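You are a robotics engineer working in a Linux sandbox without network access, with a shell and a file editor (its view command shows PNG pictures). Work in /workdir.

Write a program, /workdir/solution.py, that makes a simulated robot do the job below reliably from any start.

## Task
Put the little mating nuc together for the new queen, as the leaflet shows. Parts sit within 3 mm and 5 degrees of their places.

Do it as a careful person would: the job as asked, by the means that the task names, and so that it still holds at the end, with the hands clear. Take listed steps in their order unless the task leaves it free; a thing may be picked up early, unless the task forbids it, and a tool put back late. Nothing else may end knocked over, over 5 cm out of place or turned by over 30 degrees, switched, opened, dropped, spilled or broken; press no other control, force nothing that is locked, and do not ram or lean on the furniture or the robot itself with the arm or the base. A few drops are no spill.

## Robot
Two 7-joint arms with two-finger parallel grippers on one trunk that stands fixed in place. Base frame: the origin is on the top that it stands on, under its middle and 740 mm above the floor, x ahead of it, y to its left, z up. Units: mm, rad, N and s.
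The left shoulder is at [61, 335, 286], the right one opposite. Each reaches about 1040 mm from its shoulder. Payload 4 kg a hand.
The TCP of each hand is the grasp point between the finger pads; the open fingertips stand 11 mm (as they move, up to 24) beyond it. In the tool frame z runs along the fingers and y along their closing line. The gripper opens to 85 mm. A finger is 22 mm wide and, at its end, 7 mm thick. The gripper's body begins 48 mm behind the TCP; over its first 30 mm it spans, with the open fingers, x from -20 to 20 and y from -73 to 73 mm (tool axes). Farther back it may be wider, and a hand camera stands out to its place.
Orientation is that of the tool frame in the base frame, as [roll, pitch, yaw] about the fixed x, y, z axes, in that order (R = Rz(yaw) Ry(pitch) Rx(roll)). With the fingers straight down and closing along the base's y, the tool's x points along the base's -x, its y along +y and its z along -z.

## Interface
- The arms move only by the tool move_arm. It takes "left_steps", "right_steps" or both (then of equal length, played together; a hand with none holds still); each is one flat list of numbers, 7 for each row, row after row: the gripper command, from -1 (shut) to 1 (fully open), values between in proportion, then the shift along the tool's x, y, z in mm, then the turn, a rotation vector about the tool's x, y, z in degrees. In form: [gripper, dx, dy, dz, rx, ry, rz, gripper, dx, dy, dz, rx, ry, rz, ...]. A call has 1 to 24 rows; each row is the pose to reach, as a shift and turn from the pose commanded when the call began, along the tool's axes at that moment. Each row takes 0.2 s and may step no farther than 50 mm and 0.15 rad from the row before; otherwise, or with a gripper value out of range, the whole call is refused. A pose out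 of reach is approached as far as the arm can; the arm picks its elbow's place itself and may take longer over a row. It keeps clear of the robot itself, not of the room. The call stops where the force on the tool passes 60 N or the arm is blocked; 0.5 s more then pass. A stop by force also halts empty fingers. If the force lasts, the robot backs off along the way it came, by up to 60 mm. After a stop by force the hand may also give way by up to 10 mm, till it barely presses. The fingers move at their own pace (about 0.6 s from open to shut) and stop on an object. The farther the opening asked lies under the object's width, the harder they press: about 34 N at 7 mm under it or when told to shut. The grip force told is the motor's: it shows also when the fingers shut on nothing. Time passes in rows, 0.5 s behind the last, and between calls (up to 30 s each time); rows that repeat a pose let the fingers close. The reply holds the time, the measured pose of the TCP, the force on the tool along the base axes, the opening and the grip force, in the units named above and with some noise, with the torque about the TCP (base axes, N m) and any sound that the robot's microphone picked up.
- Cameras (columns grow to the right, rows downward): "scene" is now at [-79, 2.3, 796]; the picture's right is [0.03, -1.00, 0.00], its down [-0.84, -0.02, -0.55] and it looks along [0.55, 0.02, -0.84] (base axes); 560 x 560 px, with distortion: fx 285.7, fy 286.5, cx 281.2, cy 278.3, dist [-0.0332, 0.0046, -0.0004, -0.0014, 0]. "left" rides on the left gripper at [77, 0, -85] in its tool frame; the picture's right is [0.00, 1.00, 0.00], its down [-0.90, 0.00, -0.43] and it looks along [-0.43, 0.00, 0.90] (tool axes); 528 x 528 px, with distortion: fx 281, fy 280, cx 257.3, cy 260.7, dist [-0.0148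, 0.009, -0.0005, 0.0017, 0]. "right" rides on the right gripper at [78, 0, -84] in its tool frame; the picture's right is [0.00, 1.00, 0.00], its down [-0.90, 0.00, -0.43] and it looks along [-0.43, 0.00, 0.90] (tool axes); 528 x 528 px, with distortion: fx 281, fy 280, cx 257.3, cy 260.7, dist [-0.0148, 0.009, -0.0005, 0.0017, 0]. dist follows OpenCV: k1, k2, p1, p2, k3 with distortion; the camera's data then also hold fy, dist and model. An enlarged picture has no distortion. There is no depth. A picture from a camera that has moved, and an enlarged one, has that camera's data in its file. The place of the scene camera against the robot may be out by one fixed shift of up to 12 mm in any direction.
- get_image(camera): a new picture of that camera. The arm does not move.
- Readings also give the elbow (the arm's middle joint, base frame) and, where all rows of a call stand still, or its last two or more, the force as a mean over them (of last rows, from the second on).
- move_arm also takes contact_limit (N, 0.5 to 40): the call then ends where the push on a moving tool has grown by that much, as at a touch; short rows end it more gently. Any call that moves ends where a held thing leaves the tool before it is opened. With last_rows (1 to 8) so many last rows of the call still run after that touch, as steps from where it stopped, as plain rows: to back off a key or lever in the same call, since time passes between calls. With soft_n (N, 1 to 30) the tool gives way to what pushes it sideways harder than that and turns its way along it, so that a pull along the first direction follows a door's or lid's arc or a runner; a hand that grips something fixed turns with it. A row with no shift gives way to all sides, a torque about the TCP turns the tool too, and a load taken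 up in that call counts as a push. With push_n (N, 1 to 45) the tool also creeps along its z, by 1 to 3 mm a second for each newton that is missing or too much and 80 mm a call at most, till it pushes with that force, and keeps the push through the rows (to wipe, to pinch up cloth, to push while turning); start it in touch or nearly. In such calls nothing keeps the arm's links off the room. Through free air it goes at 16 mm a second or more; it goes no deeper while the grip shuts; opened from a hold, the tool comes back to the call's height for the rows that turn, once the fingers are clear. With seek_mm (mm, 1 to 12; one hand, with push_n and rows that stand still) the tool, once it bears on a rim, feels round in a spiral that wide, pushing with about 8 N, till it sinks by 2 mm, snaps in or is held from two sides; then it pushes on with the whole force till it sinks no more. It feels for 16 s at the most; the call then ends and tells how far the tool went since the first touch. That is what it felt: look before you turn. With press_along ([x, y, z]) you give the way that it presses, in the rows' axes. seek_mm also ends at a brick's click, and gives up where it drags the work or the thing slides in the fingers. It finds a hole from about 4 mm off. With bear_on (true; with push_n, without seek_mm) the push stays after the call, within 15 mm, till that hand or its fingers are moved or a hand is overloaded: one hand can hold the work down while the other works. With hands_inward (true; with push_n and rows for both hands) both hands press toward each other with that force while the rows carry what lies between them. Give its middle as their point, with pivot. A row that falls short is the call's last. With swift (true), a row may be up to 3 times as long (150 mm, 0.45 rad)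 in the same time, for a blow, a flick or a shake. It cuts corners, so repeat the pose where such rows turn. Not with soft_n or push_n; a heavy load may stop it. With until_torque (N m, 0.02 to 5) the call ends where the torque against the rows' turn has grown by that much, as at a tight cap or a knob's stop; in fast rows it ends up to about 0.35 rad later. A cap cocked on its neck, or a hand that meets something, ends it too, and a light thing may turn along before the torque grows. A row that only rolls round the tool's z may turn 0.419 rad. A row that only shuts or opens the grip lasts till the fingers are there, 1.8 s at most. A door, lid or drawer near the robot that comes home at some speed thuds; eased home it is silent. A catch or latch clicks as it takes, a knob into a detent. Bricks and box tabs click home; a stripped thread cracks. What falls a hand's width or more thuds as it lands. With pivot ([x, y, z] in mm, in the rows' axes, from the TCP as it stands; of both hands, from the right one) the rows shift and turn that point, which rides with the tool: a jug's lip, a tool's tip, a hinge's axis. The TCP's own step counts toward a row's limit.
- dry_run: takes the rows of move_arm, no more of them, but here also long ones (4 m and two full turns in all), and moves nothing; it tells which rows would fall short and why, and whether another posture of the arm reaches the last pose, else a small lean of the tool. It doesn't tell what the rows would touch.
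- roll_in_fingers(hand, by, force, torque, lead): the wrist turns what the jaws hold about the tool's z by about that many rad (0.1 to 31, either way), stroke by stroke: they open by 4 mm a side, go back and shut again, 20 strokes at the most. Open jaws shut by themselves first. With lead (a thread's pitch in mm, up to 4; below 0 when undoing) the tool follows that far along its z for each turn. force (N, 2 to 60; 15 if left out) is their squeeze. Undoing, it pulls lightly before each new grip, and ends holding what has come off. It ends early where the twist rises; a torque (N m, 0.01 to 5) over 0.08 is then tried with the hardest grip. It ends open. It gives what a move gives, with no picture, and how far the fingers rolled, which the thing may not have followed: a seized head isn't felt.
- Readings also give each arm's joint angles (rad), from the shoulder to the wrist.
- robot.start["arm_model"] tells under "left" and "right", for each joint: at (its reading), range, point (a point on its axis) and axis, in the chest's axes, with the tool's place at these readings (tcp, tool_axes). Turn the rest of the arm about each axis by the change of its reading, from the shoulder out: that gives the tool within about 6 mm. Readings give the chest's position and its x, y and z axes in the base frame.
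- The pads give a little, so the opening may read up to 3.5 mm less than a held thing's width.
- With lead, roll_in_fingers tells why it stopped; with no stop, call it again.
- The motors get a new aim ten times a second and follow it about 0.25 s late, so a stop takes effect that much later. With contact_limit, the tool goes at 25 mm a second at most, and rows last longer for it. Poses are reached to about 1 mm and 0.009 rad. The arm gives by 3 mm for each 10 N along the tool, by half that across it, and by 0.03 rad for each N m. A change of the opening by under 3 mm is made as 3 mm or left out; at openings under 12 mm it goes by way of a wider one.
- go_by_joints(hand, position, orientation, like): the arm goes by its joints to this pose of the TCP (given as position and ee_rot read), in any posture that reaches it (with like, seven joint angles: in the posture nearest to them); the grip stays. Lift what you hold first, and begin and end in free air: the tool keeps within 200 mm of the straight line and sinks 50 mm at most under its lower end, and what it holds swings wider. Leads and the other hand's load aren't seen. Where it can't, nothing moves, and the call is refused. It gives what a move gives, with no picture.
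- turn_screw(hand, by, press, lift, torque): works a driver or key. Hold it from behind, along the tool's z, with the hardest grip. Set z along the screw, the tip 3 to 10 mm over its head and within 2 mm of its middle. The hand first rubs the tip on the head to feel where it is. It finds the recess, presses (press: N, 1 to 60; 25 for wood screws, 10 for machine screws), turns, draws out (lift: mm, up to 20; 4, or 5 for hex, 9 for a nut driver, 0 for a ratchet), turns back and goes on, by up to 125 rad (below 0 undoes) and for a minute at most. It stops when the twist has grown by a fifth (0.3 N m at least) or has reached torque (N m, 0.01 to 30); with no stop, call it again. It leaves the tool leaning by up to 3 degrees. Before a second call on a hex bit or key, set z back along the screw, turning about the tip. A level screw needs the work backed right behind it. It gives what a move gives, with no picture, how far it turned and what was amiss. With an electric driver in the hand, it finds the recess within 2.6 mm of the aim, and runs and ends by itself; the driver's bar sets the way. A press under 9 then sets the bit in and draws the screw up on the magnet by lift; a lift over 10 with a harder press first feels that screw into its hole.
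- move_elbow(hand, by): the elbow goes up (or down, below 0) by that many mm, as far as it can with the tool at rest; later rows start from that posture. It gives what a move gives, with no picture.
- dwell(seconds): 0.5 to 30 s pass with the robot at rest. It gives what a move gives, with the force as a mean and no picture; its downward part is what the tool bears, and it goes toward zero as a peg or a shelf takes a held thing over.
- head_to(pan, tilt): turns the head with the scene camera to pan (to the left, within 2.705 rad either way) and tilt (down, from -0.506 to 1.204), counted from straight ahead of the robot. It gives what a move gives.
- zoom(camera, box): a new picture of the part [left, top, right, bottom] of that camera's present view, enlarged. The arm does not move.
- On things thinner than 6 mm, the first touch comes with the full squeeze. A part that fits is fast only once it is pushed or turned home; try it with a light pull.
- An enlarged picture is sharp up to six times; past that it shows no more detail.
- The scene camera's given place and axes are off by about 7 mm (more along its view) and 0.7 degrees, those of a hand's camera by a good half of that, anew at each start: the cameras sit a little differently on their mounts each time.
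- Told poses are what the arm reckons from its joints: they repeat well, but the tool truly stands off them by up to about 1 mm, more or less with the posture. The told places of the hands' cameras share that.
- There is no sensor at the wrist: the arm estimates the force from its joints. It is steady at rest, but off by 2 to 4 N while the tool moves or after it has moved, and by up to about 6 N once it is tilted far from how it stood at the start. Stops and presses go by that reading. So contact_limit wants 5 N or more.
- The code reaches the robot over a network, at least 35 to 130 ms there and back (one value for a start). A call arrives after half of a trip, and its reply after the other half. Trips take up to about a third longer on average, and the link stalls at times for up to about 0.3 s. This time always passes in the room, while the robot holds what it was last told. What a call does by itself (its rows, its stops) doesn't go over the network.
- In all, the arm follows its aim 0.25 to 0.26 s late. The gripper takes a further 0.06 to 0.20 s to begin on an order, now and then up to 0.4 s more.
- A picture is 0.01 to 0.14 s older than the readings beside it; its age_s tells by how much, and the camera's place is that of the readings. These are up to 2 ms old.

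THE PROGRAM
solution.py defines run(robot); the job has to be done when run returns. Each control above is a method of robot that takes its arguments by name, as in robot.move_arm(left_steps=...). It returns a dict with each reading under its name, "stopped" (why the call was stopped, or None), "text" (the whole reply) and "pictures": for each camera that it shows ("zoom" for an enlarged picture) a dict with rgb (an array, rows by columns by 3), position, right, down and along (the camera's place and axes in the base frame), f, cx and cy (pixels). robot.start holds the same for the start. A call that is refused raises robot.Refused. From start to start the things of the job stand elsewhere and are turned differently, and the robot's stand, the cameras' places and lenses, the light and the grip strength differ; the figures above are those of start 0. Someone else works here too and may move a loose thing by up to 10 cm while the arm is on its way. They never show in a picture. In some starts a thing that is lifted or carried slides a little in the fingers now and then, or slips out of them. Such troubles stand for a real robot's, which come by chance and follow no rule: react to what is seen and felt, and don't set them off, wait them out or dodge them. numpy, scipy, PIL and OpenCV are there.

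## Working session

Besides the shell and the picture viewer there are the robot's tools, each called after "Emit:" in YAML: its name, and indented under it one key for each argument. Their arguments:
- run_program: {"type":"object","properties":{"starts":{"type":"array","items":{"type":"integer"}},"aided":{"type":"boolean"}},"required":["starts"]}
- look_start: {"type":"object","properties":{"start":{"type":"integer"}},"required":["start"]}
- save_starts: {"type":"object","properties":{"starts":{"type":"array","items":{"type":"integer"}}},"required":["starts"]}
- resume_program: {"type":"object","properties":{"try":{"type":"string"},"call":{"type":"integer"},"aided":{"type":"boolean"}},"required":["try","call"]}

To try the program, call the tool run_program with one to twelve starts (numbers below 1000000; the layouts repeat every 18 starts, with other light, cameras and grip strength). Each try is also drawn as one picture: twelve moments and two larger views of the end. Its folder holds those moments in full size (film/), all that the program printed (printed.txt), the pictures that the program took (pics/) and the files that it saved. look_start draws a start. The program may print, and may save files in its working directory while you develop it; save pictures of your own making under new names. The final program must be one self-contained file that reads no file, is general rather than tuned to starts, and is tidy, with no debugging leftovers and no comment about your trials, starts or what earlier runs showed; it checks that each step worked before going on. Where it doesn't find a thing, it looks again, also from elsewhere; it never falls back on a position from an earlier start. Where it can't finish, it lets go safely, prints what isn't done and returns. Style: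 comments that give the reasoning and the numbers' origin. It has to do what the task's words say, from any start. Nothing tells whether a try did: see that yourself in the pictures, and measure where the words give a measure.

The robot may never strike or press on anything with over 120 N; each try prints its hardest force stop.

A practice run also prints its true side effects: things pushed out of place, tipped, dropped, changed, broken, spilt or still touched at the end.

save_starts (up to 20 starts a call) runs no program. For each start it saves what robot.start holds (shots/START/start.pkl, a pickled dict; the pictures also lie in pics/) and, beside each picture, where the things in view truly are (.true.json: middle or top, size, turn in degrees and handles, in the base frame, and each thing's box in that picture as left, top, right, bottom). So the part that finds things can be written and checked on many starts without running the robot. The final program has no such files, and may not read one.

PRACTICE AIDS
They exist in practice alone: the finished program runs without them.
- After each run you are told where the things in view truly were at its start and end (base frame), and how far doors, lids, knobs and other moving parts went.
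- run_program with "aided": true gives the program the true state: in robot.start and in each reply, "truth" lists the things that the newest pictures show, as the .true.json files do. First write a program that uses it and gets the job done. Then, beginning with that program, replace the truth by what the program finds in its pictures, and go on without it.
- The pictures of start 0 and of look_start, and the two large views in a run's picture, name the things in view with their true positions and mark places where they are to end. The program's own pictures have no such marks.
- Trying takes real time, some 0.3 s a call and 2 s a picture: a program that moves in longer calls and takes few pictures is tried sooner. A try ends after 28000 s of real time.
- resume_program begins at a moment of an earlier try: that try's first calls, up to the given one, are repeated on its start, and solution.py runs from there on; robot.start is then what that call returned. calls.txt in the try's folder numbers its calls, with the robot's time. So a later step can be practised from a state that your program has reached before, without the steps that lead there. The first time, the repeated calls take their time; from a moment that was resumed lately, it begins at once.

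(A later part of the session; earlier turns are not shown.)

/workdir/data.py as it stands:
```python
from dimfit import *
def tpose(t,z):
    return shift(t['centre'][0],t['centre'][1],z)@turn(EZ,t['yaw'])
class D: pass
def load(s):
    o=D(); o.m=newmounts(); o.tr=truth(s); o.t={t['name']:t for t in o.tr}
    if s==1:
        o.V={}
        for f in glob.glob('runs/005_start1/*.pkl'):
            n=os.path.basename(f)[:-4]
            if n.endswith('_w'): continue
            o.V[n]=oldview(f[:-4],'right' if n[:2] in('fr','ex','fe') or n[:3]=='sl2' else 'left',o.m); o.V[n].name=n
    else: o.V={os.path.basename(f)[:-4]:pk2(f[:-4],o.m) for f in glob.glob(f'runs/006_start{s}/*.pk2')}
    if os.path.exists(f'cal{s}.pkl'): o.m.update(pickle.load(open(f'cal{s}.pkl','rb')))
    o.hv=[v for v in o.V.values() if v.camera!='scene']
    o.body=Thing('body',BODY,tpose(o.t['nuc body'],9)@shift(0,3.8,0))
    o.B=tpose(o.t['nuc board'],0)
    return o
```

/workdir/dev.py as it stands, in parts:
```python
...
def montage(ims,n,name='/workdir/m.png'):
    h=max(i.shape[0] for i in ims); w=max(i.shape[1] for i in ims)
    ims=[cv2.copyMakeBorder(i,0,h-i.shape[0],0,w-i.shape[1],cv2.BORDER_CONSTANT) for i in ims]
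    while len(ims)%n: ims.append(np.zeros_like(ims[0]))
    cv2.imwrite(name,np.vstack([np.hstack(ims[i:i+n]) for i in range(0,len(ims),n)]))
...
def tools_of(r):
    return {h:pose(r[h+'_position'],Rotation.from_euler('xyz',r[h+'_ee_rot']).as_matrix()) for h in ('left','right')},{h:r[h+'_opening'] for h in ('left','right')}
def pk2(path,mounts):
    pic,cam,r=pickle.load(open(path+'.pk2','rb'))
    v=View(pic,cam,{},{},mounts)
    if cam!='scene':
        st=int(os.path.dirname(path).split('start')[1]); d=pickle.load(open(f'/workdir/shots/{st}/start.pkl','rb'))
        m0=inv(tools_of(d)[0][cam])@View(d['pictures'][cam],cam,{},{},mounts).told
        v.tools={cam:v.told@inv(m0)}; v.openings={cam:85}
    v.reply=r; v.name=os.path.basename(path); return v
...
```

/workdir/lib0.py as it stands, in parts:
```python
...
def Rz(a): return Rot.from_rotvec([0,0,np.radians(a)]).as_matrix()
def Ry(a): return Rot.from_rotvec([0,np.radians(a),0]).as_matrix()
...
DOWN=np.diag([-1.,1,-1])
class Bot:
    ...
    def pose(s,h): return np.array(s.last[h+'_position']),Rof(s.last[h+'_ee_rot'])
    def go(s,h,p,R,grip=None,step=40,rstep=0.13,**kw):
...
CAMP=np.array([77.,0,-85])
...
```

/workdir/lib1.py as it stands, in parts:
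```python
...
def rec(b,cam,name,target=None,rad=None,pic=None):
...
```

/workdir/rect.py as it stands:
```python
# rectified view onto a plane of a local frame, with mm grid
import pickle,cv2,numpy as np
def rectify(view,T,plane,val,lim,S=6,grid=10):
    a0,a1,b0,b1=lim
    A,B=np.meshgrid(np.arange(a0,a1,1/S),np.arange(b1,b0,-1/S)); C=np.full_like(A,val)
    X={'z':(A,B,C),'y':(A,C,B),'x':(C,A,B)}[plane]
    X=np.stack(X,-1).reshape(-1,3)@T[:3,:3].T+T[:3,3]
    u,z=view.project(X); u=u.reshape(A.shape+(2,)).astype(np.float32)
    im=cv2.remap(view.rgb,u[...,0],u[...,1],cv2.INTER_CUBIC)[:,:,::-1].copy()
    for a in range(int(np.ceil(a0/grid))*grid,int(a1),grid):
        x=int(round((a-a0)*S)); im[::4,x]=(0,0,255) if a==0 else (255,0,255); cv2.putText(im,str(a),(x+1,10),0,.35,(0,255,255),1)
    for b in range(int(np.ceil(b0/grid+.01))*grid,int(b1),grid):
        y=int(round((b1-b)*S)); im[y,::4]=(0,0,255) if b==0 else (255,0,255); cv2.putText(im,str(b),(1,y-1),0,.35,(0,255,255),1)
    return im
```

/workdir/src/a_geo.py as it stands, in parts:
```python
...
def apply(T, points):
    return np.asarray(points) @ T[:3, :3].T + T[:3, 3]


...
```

View /workdir/m.png

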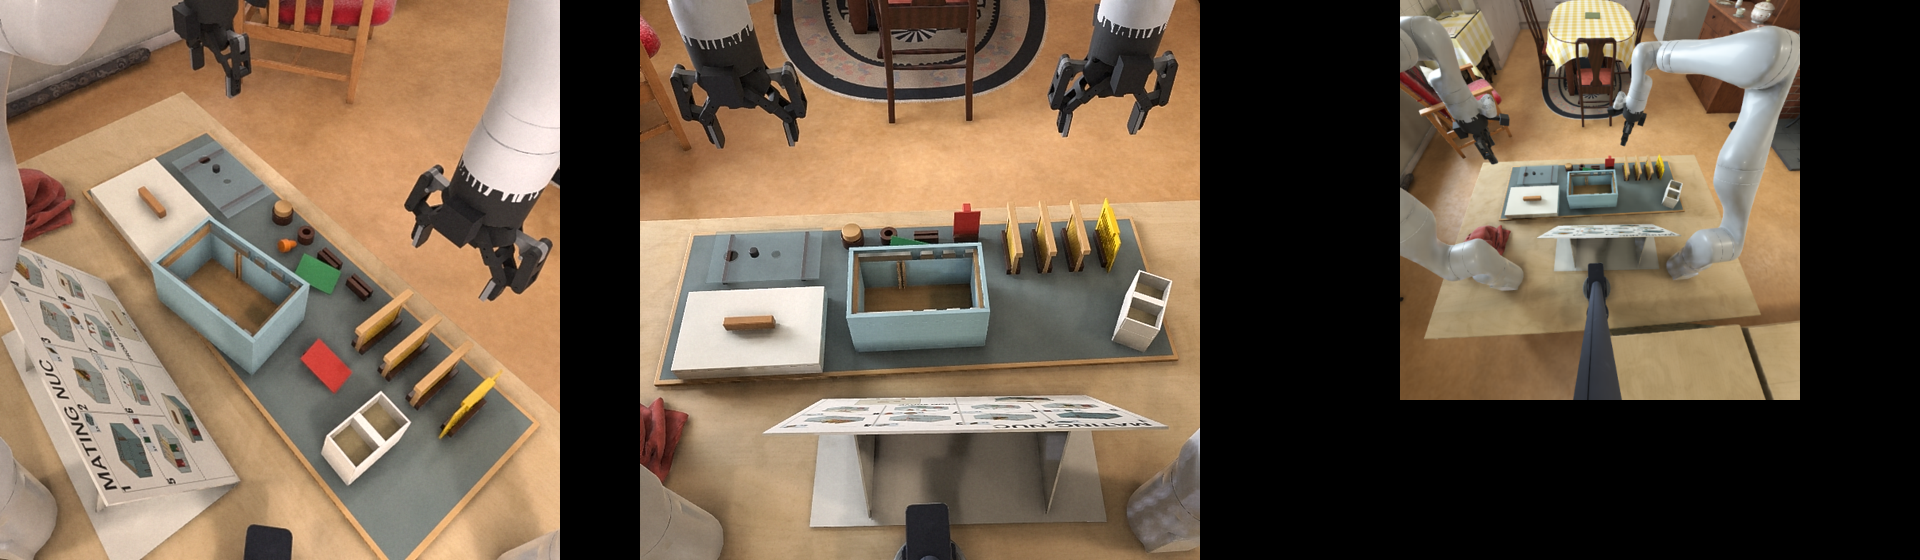

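```bash
cd /workdir; cat lib0.py lib1.py > solution.py; cat >> solution.py <<'E'
def run(robot):
    b=Bot(robot)
    def show(tag,h,p=None,R=None):
        r=b.last; P,Q=b.pose(h)
        print(tag,'t%.1f'%r['clock'],np.round(P-(p if p is not None else 0),1),np.round(np.degrees(Rot.from_matrix(Q@R.T).as_rotvec()),2) if R is not None else '',r[h+'_force'],r[h+'_opening'],r[h+'_finger_force'],r['stopped'])
    def snap(name,t,rad):
        rec(b,'left',name,t,rad); pickle.dump({k:v for k,v in b.last.items() if k!='pictures'},open(name+'.rd','wb'))
    RR=Rz(90)@DOWN@Ry(-45); pr=np.array([480,0,330.])
    RL=Rz(90)@DOWN@Ry(70); tgt=pr-RR[:,2]*70
    along=RL@np.array([-.432,0,.902]); up=-(RL@np.array([-.902,0,-.432]))
    pl=tgt-unit(along+.3*up)*290-RL@CAMP
    b.go('left',pl,RL); show('L','left',pl,RL); print(b.last['left_joint angles'])
    b.go('right',pr,RR); show('R','right',pr,RR); print(b.last['right_joint angles'])
    for g in (1,0,-.72):
        b.last=robot.move_arm(right_steps=[g,0,0,0,0,0,0]); b.grip['right']=g; show('g%.2f'%g,'right',pr,RR); snap('g%d'%(g*100),tgt,130)
    rows=[]
    for i in range(4): rows+=[-.72,0,0,0,0,0,22.5*(i+1)]
    b.last=robot.move_arm(right_steps=rows); R2=RR@Rz(90); show('roll','right',pr,R2); snap('s12',tgt,130)
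    b.last=robot.move_arm(right_steps=[1,0,0,0,0,0,0]); snap('s85',tgt,130); b.grip['right']=-.5
    # small moves with tracked command
    p=np.array([400,-230,150.]); R=Rz(135)@DOWN
    b.go('right',p,R); show('at','right',p,R)
    b.last=robot.dwell(seconds=1); show('dwell','right',p,R)
    cum=np.zeros(3)
    for d in ([.5,0,0],[.5,0,0],[-.5,0,0],[-.5,0,0],[0,.3,0],[0,.3,0],[0,-1,0],[0,0,40],[0,0,-40],[0,0,40]):
        cum+=d; b.last=robot.move_arm(right_steps=[-.5,*d,0,0,0]); show(str(d),'right',p+R@cum,R)
    b.last=robot.move_arm(right_steps=[-.5,0,0,0,0,0,.3]); show('rz.3','right',p+R@cum,R)
    b.last=robot.move_arm(right_steps=[-.5,0,0,0,.3,0,0]); show('rx.3','right',p+R@cum,R)
    b.last=robot.move_arm(right_steps=[-.5,0,0,35,0,0,0,-.5,0,0,70,0,0,0]); show('low','right')
    b.last=robot.move_arm(right_steps=[-.5,0,0,25,0,0,0],contact_limit=6); show('touch','right'); print(b.last['text'][-400:])
    b.last=robot.move_arm(right_steps=[-.5,0,0,0,0,0,0]); show('zero','right')
    b.last=robot.move_arm(right_steps=[-.5,0,0,-10,0,0,0]); show('up10','right')
    b.last=robot.move_arm(right_steps=sum([[-.5,0,0,2*i,0,0,0] for i in range(1,10)],[]),contact_limit=5); show('touch2','right')
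    b.last=robot.move_arm(right_steps=[-.5,0,0,-10,0,0,0]); show('up10','right')
    b.last=robot.move_arm(right_steps=sum([[-.5,0,0,-90*i,0,0,0] for i in range(1,4)],[]),swift=True); show('swift','right')
    b.last=robot.move_arm(right_steps=sum([[-.5,30*i,0,0,0,0,15*i] for i in range(1,7)],[]),swift=True); show('swift','right')
    b.last=robot.move_arm(right_steps=[-.5,0,0,0,0,0,0]); show('zero','right')
    print(robot.dry_run(right_steps=[1,0,0,-900,0,0,0]))
def unit(v): return v/np.linalg.norm(v)
E
```

```text
(no output)
```

Emit:
run_program:
  starts: [7]

```text
start 7: the program ran to its end; ended at 39 s after 36 calls; force stops 0; side effects: none; picture: runs/007_start7/film.png
truly, at the start (base frame, mm): nuc body middle [419.0, 0.0, 63.0], turned 90.0 degrees; queen excluder middle [540.0, -348.0, 52.0], turned 90.0 degrees; fondant feeder middle [379.0, -372.0, 46.0], turned -117.0 degrees; comb frame middle [540.0, -175.0, 48.0], turned 90.0 degrees; comb frame middle [540.0, -233.0, 48.0], turned 90.0 degrees; comb frame middle [540.0, -291.0, 48.0], turned 90.0 degrees; entrance slide middle [591.0, -95.0, 46.0], turned 90.0 degrees; vent slide middle [546.0, 10.0, 22.0], turned -19.0 degrees; crown board middle [553.0, 275.0, 28.0], turned 90.0 degrees; cell plug middle [530.0, 97.0, 26.0], turned -128.0 degrees; feed hole cork middle [585.0, 118.0, 33.0], turned 90.0 degrees; nuc roof middle [387.0, 275.0, 36.0], turned 90.0 degrees; nuc board middle [465.0, 0.0, 16.0], turned 90.0 degrees; nuc leaflet middle [163.0, -47.0, 133.0], turned 88.0 degrees
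truly, at the end (base frame, mm): nuc body middle [419.0, 1.0, 63.0], turned 90.0 degrees; queen excluder middle [540.0, -348.0, 52.0], turned 90.0 degrees; fondant feeder middle [379.0, -372.0, 46.0], turned -117.0 degrees; comb frame middle [540.0, -175.0, 48.0], turned 90.0 degrees; comb frame middle [540.0, -233.0, 48.0], turned 90.0 degrees; comb frame middle [540.0, -291.0, 48.0], turned 90.0 degrees; entrance slide middle [591.0, -95.0, 46.0], turned 90.0 degrees; vent slide middle [546.0, 10.0, 22.0], turned -19.0 degrees; crown board middle [553.0, 275.0, 28.0], turned 90.0 degrees; cell plug middle [530.0, 97.0, 26.0], turned -128.0 degrees; feed hole cork middle [585.0, 118.0, 33.0], turned 90.0 degrees; nuc roof middle [387.0, 275.0, 36.0], turned 90.0 degrees; nuc board middle [465.0, 0.0, 16.0], turned 90.0 degrees; nuc leaflet middle [163.0, -47.0, 133.0], turned 88.0 degrees
 1.2] 21.2 0.0 None
[-0.5, 0, 0] t22.7 [27.8 82.7 65.1] [  8.01  19.04 -48.62] [1.3, 0.2, 0.7] 21.2 0.1 None
[0, 0.3, 0] t23.4 [28.  82.8 65.1] [  8.01  19.04 -48.62] [1.3, 0.2, 0.7] 21.2 0.1 None
[0, 0.3, 0] t24.2 [27.2 83.2 65. ] [  8.03  18.99 -48.63] [1.4, 0.2, 0.1] 21.2 0.0 None
[0, -1, 0] t25.0 [27.5 82.6 65.1] [  8.01  19.04 -48.62] [1.3, 0.4, 0.0] 21.2 0.1 None
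[0, 0, 40] t25.7 [17.6 92.8 66.8] [  8.07  19.01 -48.5 ] [2.8, -0.4, 0.3] 21.2 0.1 None
[0, 0, -40] t26.5 [28.1 82.4 65.5] [  8.12  19.08 -48.6 ] [-0.3, 0.4, -0.2] 21.2 0.1 None
[0, 0, 40] t27.3 [17.9 92.3 67. ] [  8.01  18.99 -48.51] [-0.1, 0.3, 1.4] 21.2 0.0 None
rz.3 t28.0 [18.2 92.4 67.4] [  8.01  19.04 -48.62] [0.3, -0.4, 1.2] 21.2 0.0 None
rx.3 t28.8 [18.1 92.4 67.4] [  8.03  18.99 -48.63] [0.3, -0.4, 1.3] 21.2 0.1 None
low t29.8 [ 407.8 -125.4  132.5]  [3.0, -13.9, 46.8] 25.7 8.7 None
touch t30.8 [ 408.2 -126.2  132.9]  [1.1, -1.1, 5.1] 21.2 0.0 stopped in row 1 (right hand): the force on the tool changed by as much as was asked; the commanded pose now lies on the row's line, as far along as the tool got
1]
right_elbow: [452.9, -478.9, 256.2]
right joints allow a turn about the tool's z of: [6.283, 0.0]
chest position: [0.0, -0.0, 285.8]
chest axes: [[1.0, 0.0, 0.0001], [0.0, 1.0, 0.0], [-0.0001, 0.0, 1.0]]
head pan, tilt: [-0.061, 1.025]
stopped in row 1 (right hand): the force on the tool changed by as much as was asked; the commanded pose now lies on the row's line, as far along as the tool got
zero t31.5 [ 408.2 -126.1  133. ]  [1.1, -1.0, 5.1] 21.2 0.3 None
up10 t32.3 [ 409.4 -128.3  141.3]  [0.9, 1.2, 0.0] 21.2 0.0 None
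touch2 t34.1 [ 408.3 -125.9  133.3]  [0.6, 1.6, 1.2] 21.2 0.4 stopped in row 6 (right hand): the force on the tool changed by as much as was asked; the commanded pose now lies on the row's line, as far along as the tool got
up10 t34.9 [ 410.5 -128.7  142.9]  [0.5, 1.7, 0.7] 21.2 0.0 None
swift t35.9 [ 430.7 -153.4  228.4]  [0.9, 0.6, -0.6] 21.2 0.0 None
swift t37.6 [ 409.1 -326.4  182.3]  [-0.4, 1.7, -0.1] 21.2 0.0 None
zero t38.4 [ 409.  -326.   181.9]  [-0.4, 1.9, -0.2] 21.2 0.1 None
{'stopped': None, 'text': 'right hand would fall short: row 1 (row 1: joint 6 at its end (1 is at the shoulder); short by 635.0 mm and 0.0 rad; no clear posture reaches the last pose from here)', 'right hand would fall short': 'row 1 (row 1: joint 6 at its end (1 is at the shoulder); short by 635.0 mm and 0.0 rad; no clear posture reaches the last pose from here)', 'pictures': {}}
```

```bash
cd /workdir; head -14 runs/007_start7/printed.txt; cat > t10.py <<'E'
from dev import *
import data
m=pickle.load(open('cal7.pkl','rb')); ims=[]
for n,pl in (('g100','x'),('g0','x'),('g-72','x'),('s12','y'),('s85','y')):
    v=pk2('runs/007_start7/'+n,m); r=pickle.load(open(f'runs/007_start7/{n}.rd','rb')); T=tools_of(r)[0]['right']
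    print(n,r['right_opening'],apply(inv(T),v.T[:3,3]))
    ims.append(rectify(v,T,pl,0,(-110,110,-200,40),S=2.8,grid=20))
montage(ims,3)
E
python3 t10.py
```

```text
L t3.7 [ 0.6  0.8 -0.5] [-0.02 -0.05  0.13] [0.2, -2.8, -1.7] 85.2 0.1 None
[-0.632, 0.445, -0.529, 1.672, -0.998, 1.436, 2.033]
R t7.8 [-2.  -7.2 -2.8] [-1.32  1.72 -3.37] [0.1, 1.4, 0.2] 85.2 0.0 None
[-0.024, 1.62, -2.669, 1.649, 1.583, 1.909, 3.06]
g1.00 t8.6 [-2.  -7.1 -2.6] [-1.38  1.69 -3.41] [0.2, 1.3, 0.2] 85.2 0.0 None
g0.00 t9.8 [-2.  -7.1 -2.6] [-1.38  1.69 -3.41] [0.2, 1.4, 0.2] 42.8 0.1 None
g-0.72 t11.2 [-2.  -7.1 -2.6] [-1.38  1.69 -3.41] [0.2, 1.3, 0.3] 11.6 0.1 None
roll t13.4 [-2.3 -6.8 -2.6] [-1.54  1.77 -3.45] [0.2, 1.4, 0.3] 11.6 0.0 None
at t18.1 [27.8 82.6 64.6] [  8.08  19.14 -48.48] [2.1, 0.6, 1.3] 21.2 0.1 None
dwell t19.6 [27.9 82.7 65. ] [  8.01  19.04 -48.62] [1.9, 0.4, 1.3] 21.2 0.0 None
[0.5, 0, 0] t20.4 [27.5 83.1 65. ] [  8.01  19.04 -48.62] [1.9, 0.5, 1.2] 21.2 0.0 None
[0.5, 0, 0] t21.1 [26.8 82.5 65.1] [  8.03  18.99 -48.63] [1.6, 0.0, 1.2] 21.2 0.1 None
[-0.5, 0, 0] t21.9 [27.1 82.3 65. ] [  8.01  19.04 -48.62] [1.6, -0.1, 1.2] 21.2 0.0 None
[-0.5, 0, 0] t22.7 [27.8 82.7 65.1] [  8.01  19.04 -48.62] [1.3, 0.2, 0.7] 21.2 0.1 None
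g100 85.2 [-280.31   19.99    6.2 ]
g0 42.8 [-280.31   20.09    6.19]
g-72 11.6 [-280.31   19.99    6.2 ]
s12 11.6 [ 20.06 280.04   5.3 ]
s85 85.2 [ 20.36 280.16   5.43]
```

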